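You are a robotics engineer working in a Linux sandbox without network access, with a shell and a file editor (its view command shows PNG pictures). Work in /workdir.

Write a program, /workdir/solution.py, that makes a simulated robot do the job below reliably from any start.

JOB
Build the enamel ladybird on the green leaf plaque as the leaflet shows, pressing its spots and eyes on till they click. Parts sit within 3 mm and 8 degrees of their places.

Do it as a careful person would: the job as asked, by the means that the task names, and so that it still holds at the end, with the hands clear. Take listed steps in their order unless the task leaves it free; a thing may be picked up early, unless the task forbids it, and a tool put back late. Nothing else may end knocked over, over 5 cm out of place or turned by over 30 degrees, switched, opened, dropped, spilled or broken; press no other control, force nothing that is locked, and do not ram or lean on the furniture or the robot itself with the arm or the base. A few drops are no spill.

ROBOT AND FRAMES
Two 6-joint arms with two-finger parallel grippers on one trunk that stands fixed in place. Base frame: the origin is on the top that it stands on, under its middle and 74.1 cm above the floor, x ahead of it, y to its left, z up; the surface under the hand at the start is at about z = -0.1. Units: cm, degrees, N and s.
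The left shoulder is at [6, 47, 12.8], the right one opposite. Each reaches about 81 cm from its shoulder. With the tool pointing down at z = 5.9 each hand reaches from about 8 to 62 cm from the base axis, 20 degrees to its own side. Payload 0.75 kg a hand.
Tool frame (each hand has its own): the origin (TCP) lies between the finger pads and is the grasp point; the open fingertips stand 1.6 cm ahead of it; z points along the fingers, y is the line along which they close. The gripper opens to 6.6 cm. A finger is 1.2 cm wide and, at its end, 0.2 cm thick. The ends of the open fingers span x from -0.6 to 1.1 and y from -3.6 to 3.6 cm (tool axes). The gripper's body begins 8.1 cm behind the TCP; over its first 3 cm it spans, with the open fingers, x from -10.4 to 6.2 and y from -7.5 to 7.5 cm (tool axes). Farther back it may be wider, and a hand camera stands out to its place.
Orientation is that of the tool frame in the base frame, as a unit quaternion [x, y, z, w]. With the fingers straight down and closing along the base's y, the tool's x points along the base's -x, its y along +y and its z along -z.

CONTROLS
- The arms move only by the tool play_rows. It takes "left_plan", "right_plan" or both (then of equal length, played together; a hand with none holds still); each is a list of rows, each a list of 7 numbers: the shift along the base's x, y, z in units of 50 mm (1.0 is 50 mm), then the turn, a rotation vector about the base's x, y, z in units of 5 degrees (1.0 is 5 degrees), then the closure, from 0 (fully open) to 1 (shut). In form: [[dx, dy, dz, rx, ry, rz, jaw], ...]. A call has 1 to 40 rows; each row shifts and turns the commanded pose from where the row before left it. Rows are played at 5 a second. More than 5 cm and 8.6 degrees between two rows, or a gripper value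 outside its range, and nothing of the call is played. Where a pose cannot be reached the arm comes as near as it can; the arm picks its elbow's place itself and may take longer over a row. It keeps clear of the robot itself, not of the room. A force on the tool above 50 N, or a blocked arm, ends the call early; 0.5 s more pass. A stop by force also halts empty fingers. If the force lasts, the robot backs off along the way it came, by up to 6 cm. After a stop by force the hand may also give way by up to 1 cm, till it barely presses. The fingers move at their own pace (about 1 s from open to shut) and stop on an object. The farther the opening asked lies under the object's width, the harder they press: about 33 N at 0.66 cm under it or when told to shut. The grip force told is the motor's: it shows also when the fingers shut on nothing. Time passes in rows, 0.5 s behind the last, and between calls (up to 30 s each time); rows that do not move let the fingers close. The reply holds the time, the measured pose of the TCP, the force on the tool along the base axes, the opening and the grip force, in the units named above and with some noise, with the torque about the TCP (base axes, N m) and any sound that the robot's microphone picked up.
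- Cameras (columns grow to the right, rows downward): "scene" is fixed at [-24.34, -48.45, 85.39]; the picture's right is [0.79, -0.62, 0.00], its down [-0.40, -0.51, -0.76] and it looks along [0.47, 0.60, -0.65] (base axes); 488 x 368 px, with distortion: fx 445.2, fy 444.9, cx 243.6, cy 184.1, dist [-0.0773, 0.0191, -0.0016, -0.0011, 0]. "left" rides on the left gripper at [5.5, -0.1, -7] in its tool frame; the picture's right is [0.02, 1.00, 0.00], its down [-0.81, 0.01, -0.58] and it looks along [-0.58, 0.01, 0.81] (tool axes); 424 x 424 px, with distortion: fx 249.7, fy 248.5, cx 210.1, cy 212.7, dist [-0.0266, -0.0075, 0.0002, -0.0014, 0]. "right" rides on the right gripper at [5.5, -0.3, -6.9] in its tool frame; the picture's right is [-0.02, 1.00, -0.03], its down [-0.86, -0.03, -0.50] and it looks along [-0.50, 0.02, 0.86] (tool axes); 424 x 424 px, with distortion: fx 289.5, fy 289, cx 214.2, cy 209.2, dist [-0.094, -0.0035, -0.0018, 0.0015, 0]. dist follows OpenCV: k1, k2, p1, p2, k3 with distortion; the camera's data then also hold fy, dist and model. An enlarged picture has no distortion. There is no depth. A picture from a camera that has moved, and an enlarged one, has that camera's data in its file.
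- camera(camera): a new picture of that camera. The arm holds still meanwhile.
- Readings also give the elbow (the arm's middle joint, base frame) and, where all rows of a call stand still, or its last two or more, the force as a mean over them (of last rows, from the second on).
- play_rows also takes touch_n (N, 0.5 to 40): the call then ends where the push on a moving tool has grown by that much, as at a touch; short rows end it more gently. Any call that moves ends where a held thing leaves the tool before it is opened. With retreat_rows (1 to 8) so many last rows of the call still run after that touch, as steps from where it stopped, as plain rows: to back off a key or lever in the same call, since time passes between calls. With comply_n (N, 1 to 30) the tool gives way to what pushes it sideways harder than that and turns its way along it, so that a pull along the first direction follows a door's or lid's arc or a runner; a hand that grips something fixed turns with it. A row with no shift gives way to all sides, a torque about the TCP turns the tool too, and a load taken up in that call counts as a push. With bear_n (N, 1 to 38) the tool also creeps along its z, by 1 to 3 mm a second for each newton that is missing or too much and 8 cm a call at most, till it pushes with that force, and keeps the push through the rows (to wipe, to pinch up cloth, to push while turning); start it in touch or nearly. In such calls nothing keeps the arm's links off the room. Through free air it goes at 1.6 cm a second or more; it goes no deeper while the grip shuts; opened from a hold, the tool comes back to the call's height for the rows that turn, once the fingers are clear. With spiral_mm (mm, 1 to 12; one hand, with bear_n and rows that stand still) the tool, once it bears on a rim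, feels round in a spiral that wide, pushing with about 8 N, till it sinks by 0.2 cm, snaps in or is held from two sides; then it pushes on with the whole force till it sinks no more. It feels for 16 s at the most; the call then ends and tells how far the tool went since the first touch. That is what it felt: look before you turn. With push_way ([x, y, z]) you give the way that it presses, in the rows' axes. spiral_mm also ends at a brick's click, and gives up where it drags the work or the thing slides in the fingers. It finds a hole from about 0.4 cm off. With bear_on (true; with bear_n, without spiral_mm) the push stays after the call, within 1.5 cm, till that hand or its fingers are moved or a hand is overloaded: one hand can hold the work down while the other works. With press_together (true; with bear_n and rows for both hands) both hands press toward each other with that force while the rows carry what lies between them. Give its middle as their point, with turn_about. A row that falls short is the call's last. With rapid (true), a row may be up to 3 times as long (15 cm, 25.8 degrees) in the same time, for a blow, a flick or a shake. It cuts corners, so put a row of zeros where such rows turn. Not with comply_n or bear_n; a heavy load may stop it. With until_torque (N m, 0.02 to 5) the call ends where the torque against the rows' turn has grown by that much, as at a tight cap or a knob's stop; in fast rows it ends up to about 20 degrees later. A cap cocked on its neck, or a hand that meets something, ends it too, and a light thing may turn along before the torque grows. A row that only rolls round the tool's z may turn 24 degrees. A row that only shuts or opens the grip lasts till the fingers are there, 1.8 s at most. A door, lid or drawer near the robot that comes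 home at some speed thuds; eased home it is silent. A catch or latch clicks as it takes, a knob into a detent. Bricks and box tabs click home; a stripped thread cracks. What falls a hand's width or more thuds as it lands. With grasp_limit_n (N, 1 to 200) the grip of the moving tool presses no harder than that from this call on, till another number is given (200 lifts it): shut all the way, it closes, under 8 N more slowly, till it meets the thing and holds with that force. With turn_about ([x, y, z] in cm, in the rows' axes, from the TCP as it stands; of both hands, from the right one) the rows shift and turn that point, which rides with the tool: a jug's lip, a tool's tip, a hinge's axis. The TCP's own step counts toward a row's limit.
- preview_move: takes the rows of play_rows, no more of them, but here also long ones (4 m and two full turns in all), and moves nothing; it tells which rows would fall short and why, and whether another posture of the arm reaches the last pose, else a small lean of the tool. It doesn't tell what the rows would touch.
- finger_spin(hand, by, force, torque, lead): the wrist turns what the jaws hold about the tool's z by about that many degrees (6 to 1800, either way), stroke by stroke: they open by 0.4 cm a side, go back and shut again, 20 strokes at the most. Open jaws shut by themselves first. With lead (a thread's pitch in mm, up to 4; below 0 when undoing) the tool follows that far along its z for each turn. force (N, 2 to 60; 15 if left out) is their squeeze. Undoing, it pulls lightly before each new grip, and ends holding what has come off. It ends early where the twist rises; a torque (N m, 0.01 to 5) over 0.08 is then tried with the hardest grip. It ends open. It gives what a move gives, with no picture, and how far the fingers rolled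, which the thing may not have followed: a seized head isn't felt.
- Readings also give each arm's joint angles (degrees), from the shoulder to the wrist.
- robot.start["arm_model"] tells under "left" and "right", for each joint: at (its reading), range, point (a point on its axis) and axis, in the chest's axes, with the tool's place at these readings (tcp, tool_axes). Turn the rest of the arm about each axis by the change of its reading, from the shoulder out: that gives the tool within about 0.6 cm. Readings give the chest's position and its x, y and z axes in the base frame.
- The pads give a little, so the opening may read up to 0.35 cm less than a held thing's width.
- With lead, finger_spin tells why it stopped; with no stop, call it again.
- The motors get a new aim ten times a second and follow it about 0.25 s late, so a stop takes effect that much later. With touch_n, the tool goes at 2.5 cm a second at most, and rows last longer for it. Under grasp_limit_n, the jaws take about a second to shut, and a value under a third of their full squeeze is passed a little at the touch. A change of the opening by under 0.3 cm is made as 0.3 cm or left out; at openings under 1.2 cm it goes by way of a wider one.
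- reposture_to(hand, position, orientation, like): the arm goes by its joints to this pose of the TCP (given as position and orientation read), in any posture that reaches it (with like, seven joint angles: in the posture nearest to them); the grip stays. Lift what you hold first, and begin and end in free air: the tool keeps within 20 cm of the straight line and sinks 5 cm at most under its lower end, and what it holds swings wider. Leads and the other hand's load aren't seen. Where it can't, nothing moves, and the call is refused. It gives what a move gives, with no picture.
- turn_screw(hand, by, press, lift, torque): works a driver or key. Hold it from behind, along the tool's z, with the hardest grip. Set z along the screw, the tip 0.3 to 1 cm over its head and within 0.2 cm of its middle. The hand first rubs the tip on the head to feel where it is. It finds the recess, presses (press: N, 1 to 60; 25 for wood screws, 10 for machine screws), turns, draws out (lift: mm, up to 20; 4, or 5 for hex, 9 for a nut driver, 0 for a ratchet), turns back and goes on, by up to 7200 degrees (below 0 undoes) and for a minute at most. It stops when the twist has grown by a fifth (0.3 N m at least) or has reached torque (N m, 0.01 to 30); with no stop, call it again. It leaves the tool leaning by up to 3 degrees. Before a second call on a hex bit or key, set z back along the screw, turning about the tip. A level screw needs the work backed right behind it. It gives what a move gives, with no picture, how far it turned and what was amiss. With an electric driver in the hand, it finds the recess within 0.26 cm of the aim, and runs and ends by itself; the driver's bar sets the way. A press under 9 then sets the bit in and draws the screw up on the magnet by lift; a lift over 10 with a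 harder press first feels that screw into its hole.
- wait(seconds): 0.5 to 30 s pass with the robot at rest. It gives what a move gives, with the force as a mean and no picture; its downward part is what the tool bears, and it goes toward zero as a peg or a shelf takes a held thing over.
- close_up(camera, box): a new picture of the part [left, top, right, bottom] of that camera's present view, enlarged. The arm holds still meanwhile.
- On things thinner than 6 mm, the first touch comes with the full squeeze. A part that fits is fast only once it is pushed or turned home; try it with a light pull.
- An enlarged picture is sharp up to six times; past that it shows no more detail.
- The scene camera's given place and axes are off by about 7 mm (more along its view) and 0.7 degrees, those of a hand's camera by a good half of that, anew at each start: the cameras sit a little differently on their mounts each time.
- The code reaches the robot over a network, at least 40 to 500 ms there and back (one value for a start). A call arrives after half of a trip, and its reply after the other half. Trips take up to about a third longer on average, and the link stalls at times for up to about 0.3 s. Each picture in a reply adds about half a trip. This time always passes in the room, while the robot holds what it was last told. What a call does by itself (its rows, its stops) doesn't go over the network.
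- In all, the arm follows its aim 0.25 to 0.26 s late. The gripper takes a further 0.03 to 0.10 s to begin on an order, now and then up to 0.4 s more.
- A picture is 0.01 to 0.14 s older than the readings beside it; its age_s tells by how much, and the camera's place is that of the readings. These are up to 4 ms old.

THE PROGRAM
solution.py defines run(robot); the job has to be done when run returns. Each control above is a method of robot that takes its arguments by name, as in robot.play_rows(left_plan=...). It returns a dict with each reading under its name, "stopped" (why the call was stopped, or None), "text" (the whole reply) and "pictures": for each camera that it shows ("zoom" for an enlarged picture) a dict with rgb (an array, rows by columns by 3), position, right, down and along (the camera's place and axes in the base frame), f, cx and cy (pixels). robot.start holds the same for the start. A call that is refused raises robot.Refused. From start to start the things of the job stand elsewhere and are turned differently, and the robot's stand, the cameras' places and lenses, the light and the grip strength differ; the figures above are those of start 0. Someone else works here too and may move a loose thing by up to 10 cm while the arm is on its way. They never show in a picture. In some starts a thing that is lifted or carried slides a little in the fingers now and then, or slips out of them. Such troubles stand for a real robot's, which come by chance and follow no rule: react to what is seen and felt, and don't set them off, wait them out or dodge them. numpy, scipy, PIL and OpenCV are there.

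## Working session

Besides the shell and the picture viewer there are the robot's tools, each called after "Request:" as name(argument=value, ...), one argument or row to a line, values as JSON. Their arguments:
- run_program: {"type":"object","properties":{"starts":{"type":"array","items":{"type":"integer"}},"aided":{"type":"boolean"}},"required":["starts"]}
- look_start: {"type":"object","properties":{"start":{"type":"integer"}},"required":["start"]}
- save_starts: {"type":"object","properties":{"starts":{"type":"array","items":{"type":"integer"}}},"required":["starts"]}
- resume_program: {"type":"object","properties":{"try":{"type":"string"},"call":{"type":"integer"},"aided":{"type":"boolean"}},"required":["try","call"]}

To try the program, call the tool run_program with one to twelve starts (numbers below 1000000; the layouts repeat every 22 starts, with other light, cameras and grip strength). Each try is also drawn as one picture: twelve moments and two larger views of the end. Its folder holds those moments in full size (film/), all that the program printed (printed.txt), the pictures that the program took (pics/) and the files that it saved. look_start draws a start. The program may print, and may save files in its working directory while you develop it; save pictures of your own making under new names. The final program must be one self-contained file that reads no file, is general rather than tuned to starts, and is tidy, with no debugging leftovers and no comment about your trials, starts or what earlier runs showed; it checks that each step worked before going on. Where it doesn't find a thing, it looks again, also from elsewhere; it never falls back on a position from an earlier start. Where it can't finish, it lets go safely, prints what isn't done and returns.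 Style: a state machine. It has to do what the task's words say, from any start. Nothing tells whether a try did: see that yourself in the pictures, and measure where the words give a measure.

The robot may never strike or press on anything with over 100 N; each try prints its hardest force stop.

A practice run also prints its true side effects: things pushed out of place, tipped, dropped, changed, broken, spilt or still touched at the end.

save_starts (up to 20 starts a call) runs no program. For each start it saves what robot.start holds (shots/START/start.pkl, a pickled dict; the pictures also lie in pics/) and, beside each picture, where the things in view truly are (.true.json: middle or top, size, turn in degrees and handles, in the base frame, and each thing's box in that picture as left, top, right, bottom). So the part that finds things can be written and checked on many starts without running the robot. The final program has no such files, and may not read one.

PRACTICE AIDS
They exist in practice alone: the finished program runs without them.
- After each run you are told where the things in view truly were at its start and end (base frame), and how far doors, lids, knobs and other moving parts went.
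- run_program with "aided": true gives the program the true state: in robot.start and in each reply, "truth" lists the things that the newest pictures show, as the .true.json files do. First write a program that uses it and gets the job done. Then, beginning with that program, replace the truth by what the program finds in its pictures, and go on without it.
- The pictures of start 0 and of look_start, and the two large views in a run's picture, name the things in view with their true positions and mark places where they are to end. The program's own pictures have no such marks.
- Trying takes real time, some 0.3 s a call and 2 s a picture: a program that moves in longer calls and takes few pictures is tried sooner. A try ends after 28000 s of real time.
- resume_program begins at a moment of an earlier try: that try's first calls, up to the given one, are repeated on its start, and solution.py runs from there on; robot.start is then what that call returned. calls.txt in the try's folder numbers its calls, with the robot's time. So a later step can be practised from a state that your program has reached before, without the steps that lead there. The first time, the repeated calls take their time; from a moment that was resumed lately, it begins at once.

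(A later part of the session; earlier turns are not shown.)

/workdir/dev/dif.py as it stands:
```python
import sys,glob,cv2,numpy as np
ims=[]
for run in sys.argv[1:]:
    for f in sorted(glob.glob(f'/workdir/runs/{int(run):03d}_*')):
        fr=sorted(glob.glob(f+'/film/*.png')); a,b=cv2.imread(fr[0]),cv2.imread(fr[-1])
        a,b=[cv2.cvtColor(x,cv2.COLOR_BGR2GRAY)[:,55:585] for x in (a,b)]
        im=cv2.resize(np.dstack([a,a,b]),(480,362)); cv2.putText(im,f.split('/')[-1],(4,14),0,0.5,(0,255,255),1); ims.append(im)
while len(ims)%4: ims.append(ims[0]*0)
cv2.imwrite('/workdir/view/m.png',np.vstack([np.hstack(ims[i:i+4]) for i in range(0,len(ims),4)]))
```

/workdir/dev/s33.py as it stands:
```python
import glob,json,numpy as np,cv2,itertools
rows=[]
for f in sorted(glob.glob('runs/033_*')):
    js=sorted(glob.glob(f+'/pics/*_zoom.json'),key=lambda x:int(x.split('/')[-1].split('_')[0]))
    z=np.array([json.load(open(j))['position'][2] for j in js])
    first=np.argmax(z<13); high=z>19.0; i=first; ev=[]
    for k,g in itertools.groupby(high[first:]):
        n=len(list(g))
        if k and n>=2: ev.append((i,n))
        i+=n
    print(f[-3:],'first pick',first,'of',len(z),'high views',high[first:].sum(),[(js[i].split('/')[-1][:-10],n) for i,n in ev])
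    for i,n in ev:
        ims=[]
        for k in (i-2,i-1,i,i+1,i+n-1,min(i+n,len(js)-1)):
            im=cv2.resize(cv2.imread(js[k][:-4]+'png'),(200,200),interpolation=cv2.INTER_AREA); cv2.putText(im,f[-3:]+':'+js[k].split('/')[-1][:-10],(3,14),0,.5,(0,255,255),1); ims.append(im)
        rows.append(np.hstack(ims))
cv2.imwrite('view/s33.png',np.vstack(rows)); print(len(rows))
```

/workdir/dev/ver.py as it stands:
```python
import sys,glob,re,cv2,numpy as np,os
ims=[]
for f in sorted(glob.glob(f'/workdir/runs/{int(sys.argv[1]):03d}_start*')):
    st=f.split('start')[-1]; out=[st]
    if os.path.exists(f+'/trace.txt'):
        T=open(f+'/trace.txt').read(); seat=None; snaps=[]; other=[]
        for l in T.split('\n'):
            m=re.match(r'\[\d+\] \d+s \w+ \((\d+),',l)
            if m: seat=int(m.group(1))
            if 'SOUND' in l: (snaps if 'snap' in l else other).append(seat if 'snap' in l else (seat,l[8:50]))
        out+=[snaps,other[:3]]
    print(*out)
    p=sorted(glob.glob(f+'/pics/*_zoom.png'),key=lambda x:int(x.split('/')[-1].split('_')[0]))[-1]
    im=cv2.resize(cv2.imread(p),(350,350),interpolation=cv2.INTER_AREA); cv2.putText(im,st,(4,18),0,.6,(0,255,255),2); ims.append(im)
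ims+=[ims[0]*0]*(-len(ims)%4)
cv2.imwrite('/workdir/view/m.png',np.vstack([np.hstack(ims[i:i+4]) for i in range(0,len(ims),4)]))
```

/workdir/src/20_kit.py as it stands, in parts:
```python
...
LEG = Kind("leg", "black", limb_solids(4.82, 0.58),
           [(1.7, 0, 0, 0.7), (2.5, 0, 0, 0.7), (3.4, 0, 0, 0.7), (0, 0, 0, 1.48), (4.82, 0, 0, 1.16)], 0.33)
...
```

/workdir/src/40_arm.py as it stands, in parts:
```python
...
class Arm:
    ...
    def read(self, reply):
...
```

```bash
cd /workdir && cat src/*.py > solution.py && for d in runs/035_*; do echo $d; grep "^   [0-9] \[" $d/trace.txt | tee /tmp/l | sed 's/ -\?[0-9]*,-\?[0-9]*//g'; grep -o "'[a-z]" /tmp/l | wc -l; done; grep scan runs/035_start185/trace.txt | tail -18
```

```text
runs/035_start102
   2 ['collar 0.96', 'eye 0.85', 'eye 0.95', 'feeler 0.89', 'feeler 0.85', 'head 0.96', 'left wing case 1.00', 'leg 0.84', 'leg 0.83', 'leg 0.83', 'leg 0.80', 'leg 0.82', 'leg 0.85', 'right wing case 0.99', 'spot 0.94', 'spot 0.97', 'spot 0.96', 'spot 0.82', 'spot 0.87', 'spot 0.91']
20
runs/035_start169
   2 ['collar 0.84', 'eye 0.97', 'eye 0.90', 'feeler 0.88', 'feeler 0.88', 'head 0.97', 'left wing case 0.99', 'leg 0.79', 'leg 0.82', 'leg 0.83', 'leg 0.80', 'leg 0.83', 'leg 0.78', 'right wing case 0.91', 'spot 0.96', 'spot 0.97', 'spot 0.94', 'spot 0.94', 'spot 0.94', 'spot 0.93']
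20
runs/035_start180
   2 ['collar 0.88', 'eye 0.92', 'eye 0.98', 'feeler 0.94', 'feeler 0.91', 'head 0.97', 'left wing case 1.00', 'leg 0.71', 'leg 0.90', 'leg 0.75', 'leg 0.74', 'leg 0.75', 'leg 0.83', 'right wing case 0.97', 'spot 0.91', 'spot 0.91', 'spot 0.93', 'spot 0.96', 'spot 0.92', 'spot 0.93']
20
runs/035_start185
   2 ['collar 0.92', 'eye 0.96', 'eye 0.94', 'feeler 0.90', 'feeler 0.82', 'head 0.97', 'left wing case 0.99', 'leg 0.87', 'leg 0.86', 'leg 0.77', 'leg 0.83', 'leg 0.71', 'leg 0.75', 'right wing case 1.00', 'spot 0.91', 'spot 0.93', 'spot 0.94', 'spot 0.92', 'spot 0.94', 'spot 0.93']
20
```

```bash
cd /workdir && cat src/*.py > solution.py && cp -r src dev/src_036 && (cd /tmp/smoke && python /workdir/solution.py) && md5sum solution.py && grep -c "tweak\|pickle\|truth\|trace.txt" solution.py
```

```text
880f0e4ef4fb540732ab4598bd9d42ef  solution.py
0
```

Request:
run_program(
  starts=[195,196,197,198,199,200,201,202,203,204,205,206],
)

```text
start 195: the program ran to its end; ended at 2138 s after 1469 calls; force stops 0; side effects: none; picture: runs/036_start195/film.png
truly, at the start (base frame, cm): leaf plaque middle [35.3, 9.9, 1.3], turned -106.0 degrees; ladybird leg middle [37.0, 44.1, -0.1], turned -39.0 degrees; ladybird leg middle [37.3, 37.9, -0.1], turned 2.0 degrees; ladybird leg middle [22.6, 26.2, -0.1], turned 16.0 degrees; ladybird leg middle [55.7, 39.4, -0.1], turned -27.0 degrees; ladybird leg middle [52.4, 35.3, -0.1], turned 7.0 degrees; ladybird leg middle [44.0, 31.8, -0.1], turned -13.0 degrees; ladybird feeler middle [35.8, 28.3, -0.1], turned -37.0 degrees; ladybird feeler middle [45.3, 27.5, -0.1], turned 13.0 degrees; right wing case middle [22.7, -8.8, 0.0], turned -110.0 degrees; left wing case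 middle [29.3, -18.8, 0.0], turned -127.0 degrees; ladybird collar middle [33.6, -10.7, 0.0], turned -101.0 degrees; ladybird head middle [40.6, -23.3, 0.0], turned -123.0 degrees; ladybird spot middle [26.6, 44.5, 0.1], turned 69.0 degrees; ladybird spot middle [16.1, 35.4, 0.1], turned 62.0 degrees; ladybird spot middle [47.8, -23.1, 0.1], turned 91.0 degrees
truly, at the end (base frame, cm): leaf plaque middle [35.3, 9.9, 1.3], turned -106.0 degrees; ladybird leg middle [34.6, 16.9, 0.8], turned 75.0 degrees; ladybird leg middle [30.2, 17.0, 0.8], turned 105.0 degrees; ladybird leg middle [38.3, 15.1, 0.8], turned 45.0 degrees; ladybird leg middle [27.2, 6.5, 0.8], turned -136.0 degrees; ladybird leg middle [31.0, 4.2, 0.8], turned -107.0 degrees; ladybird leg middle [35.1, 3.7, 0.8], turned -78.0 degrees; ladybird feeler middle [43.0, 5.3, 0.8], turned -45.0 degrees; ladybird feeler middle [44.3, 9.6, 0.8], turned 12.0 degrees; right wing case middle [31.2, 8.2, 1.9], turned -106.0 degrees; left wing case middle [32.7, 13.5, 1.9], turned -106.0 degrees; ladybird collar middle [38.2, 9.1, 1.9], turned -106.0 degrees; ladybird head middle [41.0, 8.2, 1.9], turned -106.0 degrees; ladybird spot middle [32.3, 13.2, 3.1], turned 53.0 degrees; ladybird spot middle [31.0, 8.6, 3.1], turned 46.0 degrees; ladybird spot middle [28.9, 13.3, 3.1], turned 16.0 degrees

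start 196: the program ran to its end; ended at 2532 s after 1720 calls; force stops 0; side effects: none; picture: runs/036_start196/film.png
truly, at the start (base frame, cm): leaf plaque middle [36.2, 15.9, 1.7], turned -87.0 degrees; ladybird leg middle [29.8, 48.2, 0.3], turned 30.0 degrees; ladybird leg middle [31.4, 43.3, 0.3], turned -8.0 degrees; ladybird leg middle [30.1, 38.4, 0.3], turned 23.0 degrees; ladybird leg middle [45.2, 48.5, 0.3], turned -7.0 degrees; ladybird leg middle [44.2, 41.4, 0.3], turned 2.0 degrees; ladybird leg middle [40.7, 37.2, 0.3], turned 5.0 degrees; ladybird feeler middle [32.2, 34.7, 0.3], turned -12.0 degrees; ladybird feeler middle [42.9, 31.1, 0.3], turned -1.0 degrees; right wing case middle [26.1, -15.4, 0.4], turned -81.0 degrees; left wing case middle [27.8, -3.1, 0.4], turned -74.0 degrees; ladybird collar middle [38.3, -20.8, 0.4], turned 94.0 degrees; ladybird head middle [38.5, -9.5, 0.4], turned 95.0 degrees; ladybird spot middle [17.9, 38.4, 0.5], turned 68.0 degrees; ladybird spot middle [18.7, 43.7, 0.5], turned 65.0 degrees; ladybird spot middle [48.3, -10.1, 0.5], turned 106.0 degrees
truly, at the end (base frame, cm): leaf plaque middle [36.1, 15.9, 1.7], turned -88.0 degrees; ladybird leg middle [37.4, 22.4, 1.3], turned 64.0 degrees; ladybird leg middle [37.9, 9.6, 1.3], turned -60.0 degrees; ladybird leg middle [28.5, 21.5, 1.3], turned 121.0 degrees; ladybird leg middle [33.0, 22.9, 1.3], turned 93.0 degrees; ladybird leg middle [29.0, 9.6, 1.3], turned -118.0 degrees; ladybird leg middle [33.7, 8.6, 1.3], turned -88.0 degrees; ladybird feeler middle [45.6, 13.9, 1.3], turned -26.0 degrees; ladybird feeler middle [45.4, 18.8, 1.3], turned 30.0 degrees; right wing case middle [32.4, 12.7, 2.4], turned -87.0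 degrees; left wing case middle [32.2, 18.7, 2.4], turned -88.0 degrees; ladybird collar middle [39.4, 16.0, 2.4], turned -88.0 degrees; ladybird head middle [42.5, 16.2, 2.4], turned -87.0 degrees; ladybird spot middle [32.1, 13.2, 3.8], turned 43.0 degrees; ladybird spot middle [35.8, 13.9, 3.8], turned 44.0 degrees; ladybird spot middle [28.6, 13.8, 3.8], turned -133.0 degrees

start 197: the program ran to its end; ended at 2353 s after 1534 calls; force stops 0; side effects: none; picture: runs/036_start197/film.png
truly, at the start (base frame, cm): leaf plaque middle [39.1, 9.7, 1.2], turned -108.0 degrees; ladybird leg middle [31.9, 44.9, 0.0], turned 2.0 degrees; ladybird leg middle [36.1, 41.3, 0.0], turned 25.0 degrees; ladybird leg middle [36.9, 34.4, 0.0], turned 7.0 degrees; ladybird leg middle [48.9, 25.9, 0.0], turned -16.0 degrees; ladybird leg middle [60.7, 33.6, 0.0], turned 10.0 degrees; ladybird leg middle [41.4, 44.3, 0.0], turned 160.0 degrees; ladybird feeler middle [51.4, 32.1, 0.0], turned -156.0 degrees; ladybird feeler middle [36.2, 27.5, 0.0], turned 25.0 degrees; right wing case middle [20.2, -10.4, 0.0], turned -135.0 degrees; left wing case middle [32.1, -19.1, 0.0], turned -103.0 degrees; ladybird collar middle [34.5, -10.5, 0.0], turned 98.0 degrees; ladybird head middle [40.4, -10.0, 0.0], turned 74.0 degrees; ladybird spot middle [21.7, 40.6, 0.1], turned 113.0 degrees; ladybird spot middle [19.8, 30.4, 0.1], turned 34.0 degrees; ladybird spot middle [17.0, 19.8, 0.1], turned 128.0 degrees
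truly, at the end (base frame, cm): leaf plaque middle [38.6, 10.1, 1.2], turned -107.0 degrees; ladybird leg middle [41.8, 15.2, 0.8], turned 44.0 degrees; ladybird leg middle [33.9, 17.3, 0.8], turned 102.0 degrees; ladybird leg middle [38.2, 17.0, 0.8], turned 72.0 degrees; ladybird leg middle [38.3, 4.2, 0.8], turned -79.0 degrees; ladybird leg middle [30.7, 7.0, 0.8], turned -138.0 degrees; ladybird leg middle [34.3, 4.7, 0.8], turned -107.0 degrees; ladybird feeler middle [46.0, 5.5, 0.8], turned -46.0 degrees; ladybird feeler middle [47.3, 9.8, 0.8], turned 11.0 degrees; right wing case middle [34.6, 8.5, 1.9], turned -107.0 degrees; left wing case middle [36.2, 13.7, 1.9], turned -108.0 degrees; ladybird collar middle [41.5, 9.2, 1.9], turned -107.0 degrees; ladybird head middle [44.2, 8.3, 1.9], turned -108.0 degrees; ladybird spot middle [32.5, 13.7, 3.1], turned 155.0 degrees; ladybird spot middle [35.8, 13.4, 3.1], turned 77.0 degrees; ladybird spot middle [31.6, 10.7, 3.1], turned 56.0 degrees

start 198: the program ran to its end; ended at 2511 s after 1552 calls; force stops 0; side effects: none; picture: runs/036_start198/film.png
truly, at the start (base frame, cm): leaf plaque middle [41.1, 14.8, 1.7], turned -86.0 degrees; ladybird leg middle [47.4, 52.4, 0.4], turned -4.0 degrees; ladybird leg middle [41.1, 45.9, 0.4], turned -7.0 degrees; ladybird leg middle [40.8, 42.4, 0.4], turned -4.0 degrees; ladybird leg middle [58.3, 48.4, 0.4], turned -27.0 degrees; ladybird leg middle [55.8, 38.5, 0.4], turned 12.0 degrees; ladybird leg middle [42.8, 35.2, 0.4], turned -18.0 degrees; ladybird feeler middle [35.5, 33.6, 0.4], turned -30.0 degrees; ladybird feeler middle [49.7, 32.4, 0.4], turned -7.0 degrees; right wing case middle [21.5, -10.8, 0.4], turned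 -97.0 degrees; left wing case middle [28.4, 0.6, 0.4], turned -98.0 degrees; ladybird collar middle [44.3, -2.8, 0.4], turned -97.0 degrees; ladybird head middle [32.9, -8.8, 0.4], turned -79.0 degrees; ladybird spot middle [45.0, -13.6, 0.6], turned 66.0 degrees; ladybird spot middle [16.7, 38.9, 0.6], turned 86.0 degrees; ladybird spot middle [41.7, 28.5, 0.6], turned 65.0 degrees
truly, at the end (base frame, cm): leaf plaque middle [41.0, 14.8, 1.7], turned -86.0 degrees; ladybird leg middle [42.9, 9.2, 1.2], turned -58.0 degrees; ladybird leg middle [34.8, 9.0, 1.2], turned -116.0 degrees; ladybird leg middle [39.0, 8.2, 1.2], turned -86.0 degrees; ladybird leg middle [34.0, 19.7, 1.2], turned 124.0 degrees; ladybird leg middle [38.1, 21.1, 1.2], turned 94.0 degrees; ladybird leg middle [42.0, 20.7, 1.2], turned 66.0 degrees; ladybird feeler middle [49.3, 17.7, 1.2], turned 32.0 degrees; ladybird feeler middle [49.7, 13.1, 1.2], turned -24.0 degrees; right wing case middle [37.8, 11.9, 2.3], turned -86.0 degrees; left wing case middle [37.4, 17.2, 2.3], turned -86.0 degrees; ladybird collar middle [44.0, 15.0, 2.3], turned -87.0 degrees; ladybird head middle [46.9, 15.3, 2.3], turned -85.0 degrees; ladybird spot middle [34.3, 12.7, 3.5], turned -105.0 degrees; ladybird spot middle [37.5, 12.2, 3.5], turned 59.0 degrees; ladybird spot middle [37.2, 16.8, 3.5], turned 50.0 degrees

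start 199: the program ran to its end; ended at 2144 s after 1544 calls; force stops 0; side effects: none; picture: runs/036_start199/film.png
truly, at the start (base frame, cm): leaf plaque middle [36.3, 17.1, 1.1], turned -95.0 degrees; ladybird leg middle [39.1, 54.2, -0.3], turned -9.0 degrees; ladybird leg middle [34.6, 48.6, -0.3], turned -3.0 degrees; ladybird leg middle [39.8, 40.0, -0.3], turned -5.0 degrees; ladybird leg middle [51.8, 48.6, -0.3], turned 19.0 degrees; ladybird leg middle [45.5, 46.7, -0.3], turned -41.0 degrees; ladybird leg middle [47.6, 41.0, -0.3], turned -6.0 degrees; ladybird feeler middle [39.4, 33.8, -0.3], turned 21.0 degrees; ladybird feeler middle [49.4, 35.2, -0.3], turned -16.0 degrees; right wing case middle [30.3, -3.1, -0.3], turned 95.0 degrees; left wing case middle [29.4, -13.5, -0.3], turned 88.0 degrees; ladybird collar middle [42.3, -5.3, -0.3], turned -64.0 degrees; ladybird head middle [40.8, -16.1, -0.3], turned -65.0 degrees; ladybird spot middle [23.9, 54.6, -0.1], turned 68.0 degrees; ladybird spot middle [25.6, 46.1, -0.1], turned 54.0 degrees; ladybird spot middle [49.8, -13.5, -0.1], turned 99.0 degrees
truly, at the end (base frame, cm): leaf plaque middle [36.2, 17.1, 1.1], turned -95.0 degrees; ladybird leg middle [34.1, 24.4, 0.6], turned 84.0 degrees; ladybird leg middle [29.5, 23.5, 0.6], turned 115.0 degrees; ladybird leg middle [38.3, 23.3, 0.6], turned 57.0 degrees; ladybird leg middle [32.9, 10.3, 0.6], turned -95.0 degrees; ladybird leg middle [28.5, 11.9, 0.6], turned -125.0 degrees; ladybird leg middle [37.3, 10.6, 0.6], turned -67.0 degrees; ladybird feeler middle [45.6, 18.8, 0.6], turned 23.0 degrees; ladybird feeler middle [45.2, 13.9, 0.6], turned -33.0 degrees; right wing case middle [32.2, 14.4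, 1.8], turned -94.0 degrees; left wing case middle [32.7, 20.4, 1.8], turned -95.0 degrees; ladybird collar middle [39.4, 16.9, 1.8], turned -95.0 degrees; ladybird head middle [42.6, 16.6, 1.8], turned -94.0 degrees; ladybird spot middle [28.8, 19.4, 3.1], turned 3.0 degrees; ladybird spot middle [32.4, 19.9, 3.1], turned 21.0 degrees; ladybird spot middle [28.6, 16.0, 3.1], turned 35.0 degrees

start 200: the program ran to its end; ended at 2483 s after 1481 calls; force stops 0; side effects: none; picture: runs/036_start200/film.png
truly, at the start (base frame, cm): leaf plaque middle [41.0, 14.4, 1.9], turned -87.0 degrees; ladybird leg middle [51.6, 31.2, 0.5], turned 161.0 degrees; ladybird leg middle [38.2, 47.5, 0.5], turned 8.0 degrees; ladybird leg middle [40.6, 42.4, 0.5], turned 13.0 degrees; ladybird leg middle [56.0, 44.4, 0.5], turned -21.0 degrees; ladybird leg middle [49.3, 40.8, 0.5], turned -12.0 degrees; ladybird leg middle [53.9, 36.6, 0.5], turned 9.0 degrees; ladybird feeler middle [38.3, 35.6, 0.5], turned -28.0 degrees; ladybird feeler middle [41.0, 51.6, 0.5], turned -179.0 degrees; right wing case middle [26.0, -3.3, 0.6], turned -103.0 degrees; left wing case middle [31.8, -13.7, 0.6], turned -95.0 degrees; ladybird collar middle [43.9, -4.9, 0.6], turned -88.0 degrees; ladybird head middle [36.6, -4.2, 0.6], turned -122.0 degrees; ladybird spot middle [26.2, 44.5, 0.7], turned 109.0 degrees; ladybird spot middle [26.1, 36.0, 0.7], turned 84.0 degrees; ladybird spot middle [33.0, 42.8, 0.7], turned 76.0 degrees
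truly, at the end (base frame, cm): leaf plaque middle [41.0, 14.5, 1.9], turned -87.0 degrees; ladybird leg middle [34.1, 8.3, 1.4], turned -117.0 degrees; ladybird leg middle [38.6, 7.4, 1.4], turned -88.0 degrees; ladybird leg middle [42.9, 8.2, 1.4], turned -59.0 degrees; ladybird leg middle [42.2, 20.8, 1.4], turned 65.0 degrees; ladybird leg middle [38.0, 21.2, 1.4], turned 93.0 degrees; ladybird leg middle [33.5, 19.9, 1.4], turned 122.0 degrees; ladybird feeler middle [50.1, 17.3, 1.4], turned 31.0 degrees; ladybird feeler middle [50.3, 12.5, 1.4], turned -25.0 degrees; right wing case middle [37.5, 11.4, 2.6], turned -87.0 degrees; left wing case middle [37.2, 17.2, 2.6], turned -88.0 degrees; ladybird collar middle [44.2, 14.6, 2.6], turned -87.0 degrees; ladybird head middle [47.3, 14.7, 2.6], turned -87.0 degrees; ladybird spot middle [33.5, 15.8, 3.9], turned 80.0 degrees; ladybird spot middle [36.9, 16.7, 3.9], turned 55.0 degrees; ladybird spot middle [40.5, 16.4, 3.9], turned 48.0 degrees

start 201: the program ran to its end; ended at 2477 s after 1616 calls; force stops 0; side effects: none; picture: runs/036_start201/film.png
truly, at the start (base frame, cm): leaf plaque middle [34.8, 13.9, 1.5], turned -119.0 degrees; ladybird leg middle [39.2, 46.0, 0.3], turned -39.0 degrees; ladybird leg middle [39.7, 41.0, 0.3], turned 10.0 degrees; ladybird leg middle [34.2, 36.6, 0.3], turned -40.0 degrees; ladybird leg middle [52.6, 26.6, 0.3], turned -11.0 degrees; ladybird leg middle [37.4, 30.7, 0.3], turned -14.0 degrees; ladybird leg middle [45.6, 35.4, 0.3], turned 1.0 degrees; ladybird feeler middle [45.4, 47.7, 0.3], turned -1.0 degrees; ladybird feeler middle [57.0, 44.7, 0.3], turned 0.0 degrees; right wing case middle [25.5, -4.9, 0.3], turned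 -104.0 degrees; left wing case middle [24.4, -14.8, 0.3], turned -104.0 degrees; ladybird collar middle [38.6, -15.7, 0.3], turned 87.0 degrees; ladybird head middle [37.6, -5.1, 0.3], turned 98.0 degrees; ladybird spot middle [50.2, 2.1, 0.5], turned 111.0 degrees; ladybird spot middle [18.0, 43.9, 0.5], turned 47.0 degrees; ladybird spot middle [57.9, -20.5, 0.5], turned 91.0 degrees
truly, at the end (base frame, cm): leaf plaque middle [34.8, 13.9, 1.5], turned -119.0 degrees; ladybird leg middle [33.2, 8.1, 1.1], turned -91.0 degrees; ladybird leg middle [29.5, 9.4, 1.1], turned -119.0 degrees; ladybird leg middle [38.9, 18.3, 1.1], turned 33.0 degrees; ladybird leg middle [26.3, 12.4, 1.1], turned -149.0 degrees; ladybird leg middle [31.6, 21.9, 1.1], turned 90.0 degrees; ladybird leg middle [35.8, 20.8, 1.1], turned 62.0 degrees; ladybird feeler middle [43.4, 11.7, 1.1], turned -1.0 degrees; ladybird feeler middle [41.2, 7.8, 1.1], turned -57.0 degrees; right wing case middle [30.5, 13.2, 2.2], turned -119.0 degrees; left wing case middle [33.1, 17.9, 2.2], turned -119.0 degrees; ladybird collar middle [37.4, 12.5, 2.2], turned -120.0 degrees; ladybird head middle [40.0, 11.1, 2.2], turned -119.0 degrees; ladybird spot middle [30.4, 13.7, 3.4], turned 80.0 degrees; ladybird spot middle [33.6, 12.5, 3.4], turned 17.0 degrees; ladybird spot middle [28.0, 15.9, 3.4], turned -87.0 degrees

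start 202: the program ran to its end; ended at 2418 s after 1475 calls; force stops 0; side effects: none; picture: runs/036_start202/film.png
truly, at the start (base frame, cm): leaf plaque middle [29.2, 19.1, 0.8], turned -78.0 degrees; ladybird leg middle [26.7, 55.2, -0.5], turned 3.0 degrees; ladybird leg middle [28.7, 49.7, -0.5], turned 25.0 degrees; ladybird leg middle [27.0, 42.0, -0.5], turned -23.0 degrees; ladybird leg middle [40.8, 54.5, -0.5], turned -7.0 degrees; ladybird leg middle [39.1, 50.5, -0.5], turned 18.0 degrees; ladybird leg middle [39.5, 44.0, -0.5], turned -10.0 degrees; ladybird feeler middle [32.0, -10.8, -0.5], turned -66.0 degrees; ladybird feeler middle [39.8, 40.8, -0.5], turned -2.0 degrees; right wing case middle [22.2, -10.6, -0.4], turned -76.0 degrees; left wing case middle [16.8, 4.3, -0.4], turned -80.0 degrees; ladybird collar middle [30.8, 3.1, -0.4], turned -123.0 degrees; ladybird head middle [30.8, 36.5, -0.4], turned -19.0 degrees; ladybird spot middle [21.2, 54.3, -0.3], turned 88.0 degrees; ladybird spot middle [22.6, 39.8, -0.3], turned 73.0 degrees; ladybird spot middle [49.7, -11.5, -0.3], turned 65.0 degrees
truly, at the end (base frame, cm): leaf plaque middle [29.2, 19.1, 0.8], turned -78.0 degrees; ladybird leg middle [21.6, 23.0, 0.4], turned 131.0 degrees; ladybird leg middle [29.4, 25.0, 0.4], turned 73.0 degrees; ladybird leg middle [28.1, 12.3, 0.4], turned -78.0 degrees; ladybird leg middle [25.4, 24.8, 0.4], turned 102.0 degrees; ladybird leg middle [31.8, 13.7, 0.4], turned -50.0 degrees; ladybird leg middle [23.8, 12.4, 0.4], turned -108.0 degrees; ladybird feeler middle [37.0, 23.0, 0.4], turned 40.0 degrees; ladybird feeler middle [37.9, 18.7, 0.4], turned -16.0 degrees; right wing case middle [26.4,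 15.7, 1.5], turned -78.0 degrees; left wing case middle [25.3, 21.0, 1.5], turned -78.0 degrees; ladybird collar middle [32.1, 19.7, 1.5], turned -78.0 degrees; ladybird head middle [34.9, 20.3, 1.5], turned -77.0 degrees; ladybird spot middle [25.1, 20.5, 2.7], turned 70.0 degrees; ladybird spot middle [28.4, 20.8, 2.7], turned 86.0 degrees; ladybird spot middle [29.2, 17.2, 2.7], turned -162.0 degrees

start 203: the program ran to its end; ended at 1980 s after 1516 calls; force stops 0; side effects: none; picture: runs/036_start203/film.png
truly, at the start (base frame, cm): leaf plaque middle [36.9, 13.0, 1.8], turned -86.0 degrees; ladybird leg middle [34.8, 44.4, 0.5], turned -1.0 degrees; ladybird leg middle [33.5, 38.8, 0.5], turned -8.0 degrees; ladybird leg middle [34.6, 34.4, 0.5], turned 20.0 degrees; ladybird leg middle [48.8, 46.8, 0.5], turned -35.0 degrees; ladybird leg middle [43.9, 42.5, 0.5], turned 8.0 degrees; ladybird leg middle [47.1, 35.3, 0.5], turned -7.0 degrees; ladybird feeler middle [36.2, 27.9, 0.5], turned -7.0 degrees; ladybird feeler middle [47.8, 30.0, 0.5], turned 27.0 degrees; right wing case middle [28.0, -9.4, 0.5], turned -101.0 degrees; left wing case middle [24.7, -18.2, 0.5], turned -68.0 degrees; ladybird collar middle [44.6, -8.4, 0.5], turned -49.0 degrees; ladybird head middle [42.3, -25.0, 0.5], turned -125.0 degrees; ladybird spot middle [45.3, -2.7, 0.7], turned 79.0 degrees; ladybird spot middle [11.8, 31.2, 0.7], turned 83.0 degrees; ladybird spot middle [10.9, 24.4, 0.7], turned 105.0 degrees
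truly, at the end (base frame, cm): leaf plaque middle [36.9, 13.1, 1.8], turned -86.0 degrees; ladybird leg middle [38.8, 7.1, 1.4], turned -58.0 degrees; ladybird leg middle [38.0, 19.3, 1.4], turned 65.0 degrees; ladybird leg middle [29.5, 18.4, 1.4], turned 123.0 degrees; ladybird leg middle [33.8, 19.6, 1.4], turned 94.0 degrees; ladybird leg middle [34.7, 6.1, 1.4], turned -87.0 degrees; ladybird leg middle [30.2, 7.0, 1.4], turned -117.0 degrees; ladybird feeler middle [45.6, 16.0, 1.4], turned 31.0 degrees; ladybird feeler middle [45.9, 11.4, 1.4], turned -24.0 degrees; right wing case middle [33.4, 10.0, 2.5], turned -86.0 degrees; left wing case middle [33.0, 15.7, 2.5], turned -87.0 degrees; ladybird collar middle [40.0, 13.4, 2.5], turned -86.0 degrees; ladybird head middle [43.0, 13.6, 2.5], turned -86.0 degrees; ladybird spot middle [33.1, 10.4, 3.8], turned -97.0 degrees; ladybird spot middle [29.5, 14.3, 3.8], turned 86.0 degrees; ladybird spot middle [32.8, 15.2, 3.8], turned 78.0 degrees

start 204: the program ran to its end; ended at 2476 s after 1516 calls; force stops 0; side effects: none; picture: runs/036_start204/film.png
truly, at the start (base frame, cm): leaf plaque middle [26.7, 13.7, 1.2], turned -87.0 degrees; ladybird leg middle [20.5, 45.7, -0.1], turned -21.0 degrees; ladybird leg middle [22.2, 41.4, -0.1], turned 12.0 degrees; ladybird leg middle [24.9, 38.3, -0.1], turned -7.0 degrees; ladybird leg middle [31.3, 47.9, -0.1], turned -6.0 degrees; ladybird leg middle [37.7, 43.9, -0.1], turned 20.0 degrees; ladybird leg middle [37.9, 38.5, -0.1], turned 10.0 degrees; ladybird feeler middle [30.8, 28.9, -0.1], turned 4.0 degrees; ladybird feeler middle [34.8, 33.8, -0.1], turned -2.0 degrees; right wing case middle [13.9, -4.0, -0.1],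 turned -65.0 degrees; left wing case middle [22.1, -15.1, -0.1], turned -87.0 degrees; ladybird collar middle [36.5, -6.4, -0.1], turned -99.0 degrees; ladybird head middle [32.5, -19.3, -0.1], turned -120.0 degrees; ladybird spot middle [46.8, -10.2, 0.1], turned 108.0 degrees; ladybird spot middle [36.4, -15.2, 0.1], turned 105.0 degrees; ladybird spot middle [8.9, 31.3, 0.1], turned 65.0 degrees
truly, at the end (base frame, cm): leaf plaque middle [26.3, 14.2, 1.2], turned -87.0 degrees; ladybird leg middle [19.8, 8.4, 0.8], turned -118.0 degrees; ladybird leg middle [24.2, 7.5, 0.8], turned -87.0 degrees; ladybird leg middle [28.1, 8.4, 0.8], turned -58.0 degrees; ladybird leg middle [27.4, 20.3, 0.8], turned 66.0 degrees; ladybird leg middle [23.4, 20.7, 0.8], turned 92.0 degrees; ladybird leg middle [19.1, 19.4, 0.8], turned 124.0 degrees; ladybird feeler middle [35.1, 12.5, 0.8], turned -24.0 degrees; ladybird feeler middle [34.8, 17.1, 0.8], turned 32.0 degrees; right wing case middle [22.9, 11.3, 1.8], turned -86.0 degrees; left wing case middle [22.6, 16.8, 1.8], turned -87.0 degrees; ladybird collar middle [29.4, 14.4, 1.8], turned -87.0 degrees; ladybird head middle [32.3, 14.6, 1.8], turned -87.0 degrees; ladybird spot middle [26.0, 12.4, 3.1], turned 139.0 degrees; ladybird spot middle [22.4, 16.4, 3.1], turned 78.0 degrees; ladybird spot middle [19.2, 15.5, 3.1], turned 40.0 degrees

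start 205: the program ran to its end; ended at 2502 s after 1471 calls; force stops 0; side effects: none; picture: runs/036_start205/film.png
truly, at the start (base frame, cm): leaf plaque middle [35.5, 18.5, 1.5], turned -114.0 degrees; ladybird leg middle [38.9, 50.8, 0.1], turned 4.0 degrees; ladybird leg middle [39.0, 45.2, 0.1], turned -31.0 degrees; ladybird leg middle [37.5, 39.2, 0.1], turned -11.0 degrees; ladybird leg middle [48.6, 45.7, 0.1], turned -7.0 degrees; ladybird leg middle [58.0, 41.7, 0.1], turned -3.0 degrees; ladybird leg middle [47.5, 39.7, 0.1], turned -23.0 degrees; ladybird feeler middle [33.3, 34.7, 0.1], turned -24.0 degrees; ladybird feeler middle [52.5, 33.0, 0.1], turned 21.0 degrees; right wing case middle [22.8, 2.1, 0.2], turned 89.0 degrees; left wing case middle [25.5, -10.9, 0.2], turned 75.0 degrees; ladybird collar middle [44.4, -3.0, 0.2], turned -87.0 degrees; ladybird head middle [34.9, -17.2, 0.2], turned -98.0 degrees; ladybird spot middle [42.7, -17.2, 0.3], turned 43.0 degrees; ladybird spot middle [20.2, 36.1, 0.3], turned 80.0 degrees; ladybird spot middle [35.5, -1.9, 0.3], turned 67.0 degrees
truly, at the end (base frame, cm): leaf plaque middle [29.8, 19.8, 1.5], turned -114.0 degrees; ladybird leg middle [28.6, 13.2, 1.1], turned -86.0 degrees; ladybird leg middle [30.1, 27.6, 1.1], turned 67.0 degrees; ladybird leg middle [25.4, 28.4, 1.1], turned 96.0 degrees; ladybird leg middle [24.3, 14.3, 1.1], turned -115.0 degrees; ladybird leg middle [20.5, 17.3, 1.1], turned -144.0 degrees; ladybird leg middle [33.9, 25.1, 1.1], turned 38.0 degrees; ladybird feeler middle [39.6, 18.3, 1.1], turned 4.0 degrees; ladybird feeler middle [37.5, 13.6, 1.1], turned -53.0 degrees; right wing case middle [25.0, 18.6, 2.3], turned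 -114.0 degrees; left wing case middle [27.5, 24.1, 2.3], turned -114.0 degrees; ladybird collar middle [32.9, 18.5, 2.3], turned -113.0 degrees; ladybird head middle [35.9, 17.1, 2.3], turned -114.0 degrees; ladybird spot middle [23.4, 24.6, 3.6], turned 20.0 degrees; ladybird spot middle [27.0, 23.9, 3.6], turned 86.0 degrees; ladybird spot middle [22.0, 21.3, 3.6], turned -105.0 degrees

start 206: the program ran to its end; ended at 2078 s after 1507 calls; force stops 0; side effects: none; picture: runs/036_start206/film.png
truly, at the start (base frame, cm): leaf plaque middle [33.6, 15.1, 1.2], turned -100.0 degrees; ladybird leg middle [45.5, 33.9, -0.1], turned -154.0 degrees; ladybird leg middle [31.1, 44.2, -0.1], turned -14.0 degrees; ladybird leg middle [33.4, 40.1, -0.1], turned 2.0 degrees; ladybird leg middle [44.8, 46.5, -0.1], turned 23.0 degrees; ladybird leg middle [35.2, 50.7, -0.1], turned -9.0 degrees; ladybird leg middle [33.9, 33.1, -0.1], turned 164.0 degrees; ladybird feeler middle [42.9, 38.9, -0.1], turned -171.0 degrees; ladybird feeler middle [45.8, 43.0, -0.1], turned -169.0 degrees; right wing case middle [21.0, -11.7, -0.1], turned -104.0 degrees; left wing case middle [27.5, -3.5, -0.1], turned -88.0 degrees; ladybird collar middle [44.6, -7.7, -0.1], turned -105.0 degrees; ladybird head middle [32.4, -13.7, -0.1], turned -121.0 degrees; ladybird spot middle [20.1, 39.2, 0.1], turned 127.0 degrees; ladybird spot middle [21.9, 44.3, 0.1], turned 91.0 degrees; ladybird spot middle [40.0, 1.6, 0.1], turned 100.0 degrees
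truly, at the end (base frame, cm): leaf plaque middle [33.6, 15.0, 1.2], turned -100.0 degrees; ladybird leg middle [27.5, 21.9, 0.8], turned 110.0 degrees; ladybird leg middle [36.1, 20.9, 0.8], turned 52.0 degrees; ladybird leg middle [32.1, 22.4, 0.8], turned 81.0 degrees; ladybird leg middle [29.8, 8.6, 0.8], turned -100.0 degrees; ladybird leg middle [34.0, 8.7, 0.8], turned -73.0 degrees; ladybird leg middle [25.6, 10.6, 0.8], turned -129.0 degrees; ladybird feeler middle [42.9, 15.9, 0.8], turned 18.0 degrees; ladybird feeler middle [42.2, 11.2, 0.8], turned -37.0 degrees; right wing case middle [29.4, 12.8, 1.9], turned -100.0 degrees; left wing case middle [30.5, 18.5, 1.9], turned -100.0 degrees; ladybird collar middle [36.7, 14.5, 1.9], turned -100.0 degrees; ladybird head middle [39.8, 13.9, 1.9], turned -101.0 degrees; ladybird spot middle [30.1, 18.2, 3.2], turned 148.0 degrees; ladybird spot middle [26.6, 18.0, 3.2], turned 21.0 degrees; ladybird spot middle [29.2, 13.3, 3.2], turned 61.0 degrees
```

```bash
cd /workdir && for d in runs/036_*; do echo "$d: [$(cat $d/printed.txt)]"; done; sed 's/033_/036_/; s/s33.png/s36.png/' dev/s33.py > dev/s36.py && python dev/s36.py; cd dev && python ver.py 36 >/dev/null && cp ../view/m.png ../view/ver36.png && python dif.py 36 && cp ../view/m.png ../view/dif36.png && python - <<'EOF'
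s=open('m33.py').read()
D='''D={195:"35.3 9.9 1.3 -106;34.6 16.9 .8 75;30.2 17.0 .8 105;38.3 15.1 .8 45;27.2 6.5 .8 -136;31.0 4.2 .8 -107;35.1 3.7 .8 -78;43.0 5.3 .8 -45;44.3 9.6 .8 12;31.2 8.2 1.9 -106;32.7 13.5 1.9 -106;38.2 9.1 1.9 -106;41.0 8.2 1.9 -106;32.3 13.2 3.1 0;31.0 8.6 3.1 0;28.9 13.3 3.1 0",
196:"36.1 15.9 1.7 -88;37.4 22.4 1.3 64;37.9 9.6 1.3 -60;28.5 21.5 1.3 121;33.0 22.9 1.3 93;29.0 9.6 1.3 -118;33.7 8.6 1.3 -88;45.6 13.9 1.3 -26;45.4 18.8 1.3 30;32.4 12.7 2.4 -87;32.2 18.7 2.4 -88;39.4 16.0 2.4 -88;42.5 16.2 2.4 -87;32.1 13.2 3.8 0;35.8 13.9 3.8 0;28.6 13.8 3.8 0",
197:"38.6 10.1 1.2 -107;41.8 15.2 .8 44;33.9 17.3 .8 102;38.2 17.0 .8 72;38.3 4.2 .8 -79;30.7 7.0 .8 -138;34.3 4.7 .8 -107;46.0 5.5 .8 -46;47.3 9.8 .8 11;34.6 8.5 1.9 -107;36.2 13.7 1.9 -108;41.5 9.2 1.9 -107;44.2 8.3 1.9 -108;32.5 13.7 3.1 0;35.8 13.4 3.1 0;31.6 10.7 3.1 0",
198:"41.0 14.8 1.7 -86;42.9 9.2 1.2 -58;34.8 9.0 1.2 -116;39.0 8.2 1.2 -86;34.0 19.7 1.2 124;38.1 21.1 1.2 94;42.0 20.7 1.2 66;49.3 17.7 1.2 32;49.7 13.1 1.2 -24;37.8 11.9 2.3 -86;37.4 17.2 2.3 -86;44.0 15.0 2.3 -87;46.9 15.3 2.3 -85;34.3 12.7 3.5 0;37.5 12.2 3.5 0;37.2 16.8 3.5 0",
199:"36.2 17.1 1.1 -95;34.1 24.4 .6 84;29.5 23.5 .6 115;38.3 23.3 .6 57;32.9 10.3 .6 -95;28.5 11.9 .6 -125;37.3 10.6 .6 -67;45.6 18.8 .6 23;45.2 13.9 .6 -33;32.2 14.4 1.8 -94;32.7 20.4 1.8 -95;39.4 16.9 1.8 -95;42.6 16.6 1.8 -94;28.8 19.4 3.1 0;32.4 19.9 3.1 0;28.6 16.0 3.1 0",
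200:"41.0 14.5 1.9 -87;34.1 8.3 1.4 -117;38.6 7.4 1.4 -88;42.9 8.2 1.4 -59;42.2 20.8 1.4 65;38.0 21.2 1.4 93;33.5 19.9 1.4 122;50.1 17.3 1.4 31;50.3 12.5 1.4 -25;37.5 11.4 2.6 -87;37.2 17.2 2.6 -88;44.2 14.6 2.6 -87;47.3 14.7 2.6 -87;33.5 15.8 3.9 0;36.9 16.7 3.9 0;40.5 16.4 3.9 0",
201:"34.8 13.9 1.5 -119;33.2 8.1 1.1 -91;29.5 9.4 1.1 -119;38.9 18.3 1.1 33;26.3 12.4 1.1 -149;31.6 21.9 1.1 90;35.8 20.8 1.1 62;43.4 11.7 1.1 -1;41.2 7.8 1.1 -57;30.5 13.2 2.2 -119;33.1 17.9 2.2 -119;37.4 12.5 2.2 -120;40.0 11.1 2.2 -119;30.4 13.7 3.4 0;33.6 12.5 3.4 0;28.0 15.9 3.4 0",
202:"29.2 19.1 .8 -78;21.6 23.0 .4 131;29.4 25.0 .4 73;28.1 12.3 .4 -78;25.4 24.8 .4 102;31.8 13.7 .4 -50;23.8 12.4 .4 -108;37.0 23.0 .4 40;37.9 18.7 .4 -16;26.4 15.7 1.5 -78;25.3 21.0 1.5 -78;32.1 19.7 1.5 -78;34.9 20.3 1.5 -77;25.1 20.5 2.7 0;28.4 20.8 2.7 0;29.2 17.2 2.7 0",
203:"36.9 13.1 1.8 -86;38.8 7.1 1.4 -58;38.0 19.3 1.4 65;29.5 18.4 1.4 123;33.8 19.6 1.4 94;34.7 6.1 1.4 -87;30.2 7.0 1.4 -117;45.6 16.0 1.4 31;45.9 11.4 1.4 -24;33.4 10.0 2.5 -86;33.0 15.7 2.5 -87;40.0 13.4 2.5 -86;43.0 13.6 2.5 -86;33.1 10.4 3.8 0;29.5 14.3 3.8 0;32.8 15.2 3.8 0",
204:"26.3 14.2 1.2 -87;19.8 8.4 .8 -118;24.2 7.5 .8 -87;28.1 8.4 .8 -58;27.4 20.3 .8 66;23.4 20.7 .8 92;19.1 19.4 .8 124;35.1 12.5 .8 -24;34.8 17.1 .8 32;22.9 11.3 1.8 -86;22.6 16.8 1.8 -87;29.4 14.4 1.8 -87;32.3 14.6 1.8 -87;26.0 12.4 3.1 0;22.4 16.4 3.1 0;19.2 15.5 3.1 0",
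205:"29.8 19.8 1.5 -114;28.6 13.2 1.1 -86;30.1 27.6 1.1 67;25.4 28.4 1.1 96;24.3 14.3 1.1 -115;20.5 17.3 1.1 -144;33.9 25.1 1.1 38;39.6 18.3 1.1 4;37.5 13.6 1.1 -53;25.0 18.6 2.3 -114;27.5 24.1 2.3 -114;32.9 18.5 2.3 -113;35.9 17.1 2.3 -114;23.4 24.6 3.6 0;27.0 23.9 3.6 0;22.0 21.3 3.6 0",
206:"33.6 15.0 1.2 -100;27.5 21.9 .8 110;36.1 20.9 .8 52;32.1 22.4 .8 81;29.8 8.6 .8 -100;34.0 8.7 .8 -73;25.6 10.6 .8 -129;42.9 15.9 .8 18;42.2 11.2 .8 -37;29.4 12.8 1.9 -100;30.5 18.5 1.9 -100;36.7 14.5 1.9 -100;39.8 13.9 1.9 -101;30.1 18.2 3.2 0;26.6 18.0 3.2 0;29.2 13.3 3.2 0"}
'''
open('m36.py','w').write(s[:s.index('D={')]+D+s[s.index('K=[LEG]'):])
EOF
python m36.py
```

```text
runs/036_start195: []
runs/036_start196: []
runs/036_start197: []
runs/036_start198: []
runs/036_start199: []
runs/036_start200: []
runs/036_start201: []
runs/036_start202: []
runs/036_start203: []
runs/036_start204: []
runs/036_start205: []
runs/036_start206: []
195 first pick 75 of 287 high views 6 []
196 first pick 73 of 302 high views 6 []
197 first pick 71 of 290 high views 7 []
198 first pick 72 of 294 high views 9 [('245', 3)]
199 first pick 71 of 285 high views 6 []
200 first pick 71 of 290 high views 8 [('514', 2)]
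201 first pick 71 of 304 high views 14 [('537', 2), ('866', 2), ('1032', 2)]
202 first pick 69 of 285 high views 8 [('532', 2)]
203 first pick 77 of 298 high views 8 [('202', 2)]
204 first pick 77 of 295 high views 6 []
205 first pick 79 of 293 high views 7 []
206 first pick 74 of 283 high views 6 []
7
195 distinct 15 size 0.979 max 1.5 mm, 1 deg
196 distinct 15 size 1.058 max 1.1 mm, 1 deg
197 distinct 15 size 0.954 max 1.2 mm, 1 deg
198 distinct 15 size 0.956 max 1.3 mm, 1 deg
199 distinct 15 size 1.045 max 0.9 mm, 1 deg
200 distinct 15 size 1.034 max 1.3 mm, 1 deg
201 distinct 15 size 0.964 max 0.8 mm, 1 deg
202 distinct 15 size 0.954 max 0.7 mm, 1 deg
203 distinct 15 size 1.009 max 1.1 mm, 1 deg
204 distinct 15 size 0.981 max 1.2 mm, 1 deg
205 distinct 15 size 1.079 max 0.9 mm, 1 deg
206 distinct 15 size 1.027 max 1.5 mm, 1 deg
```

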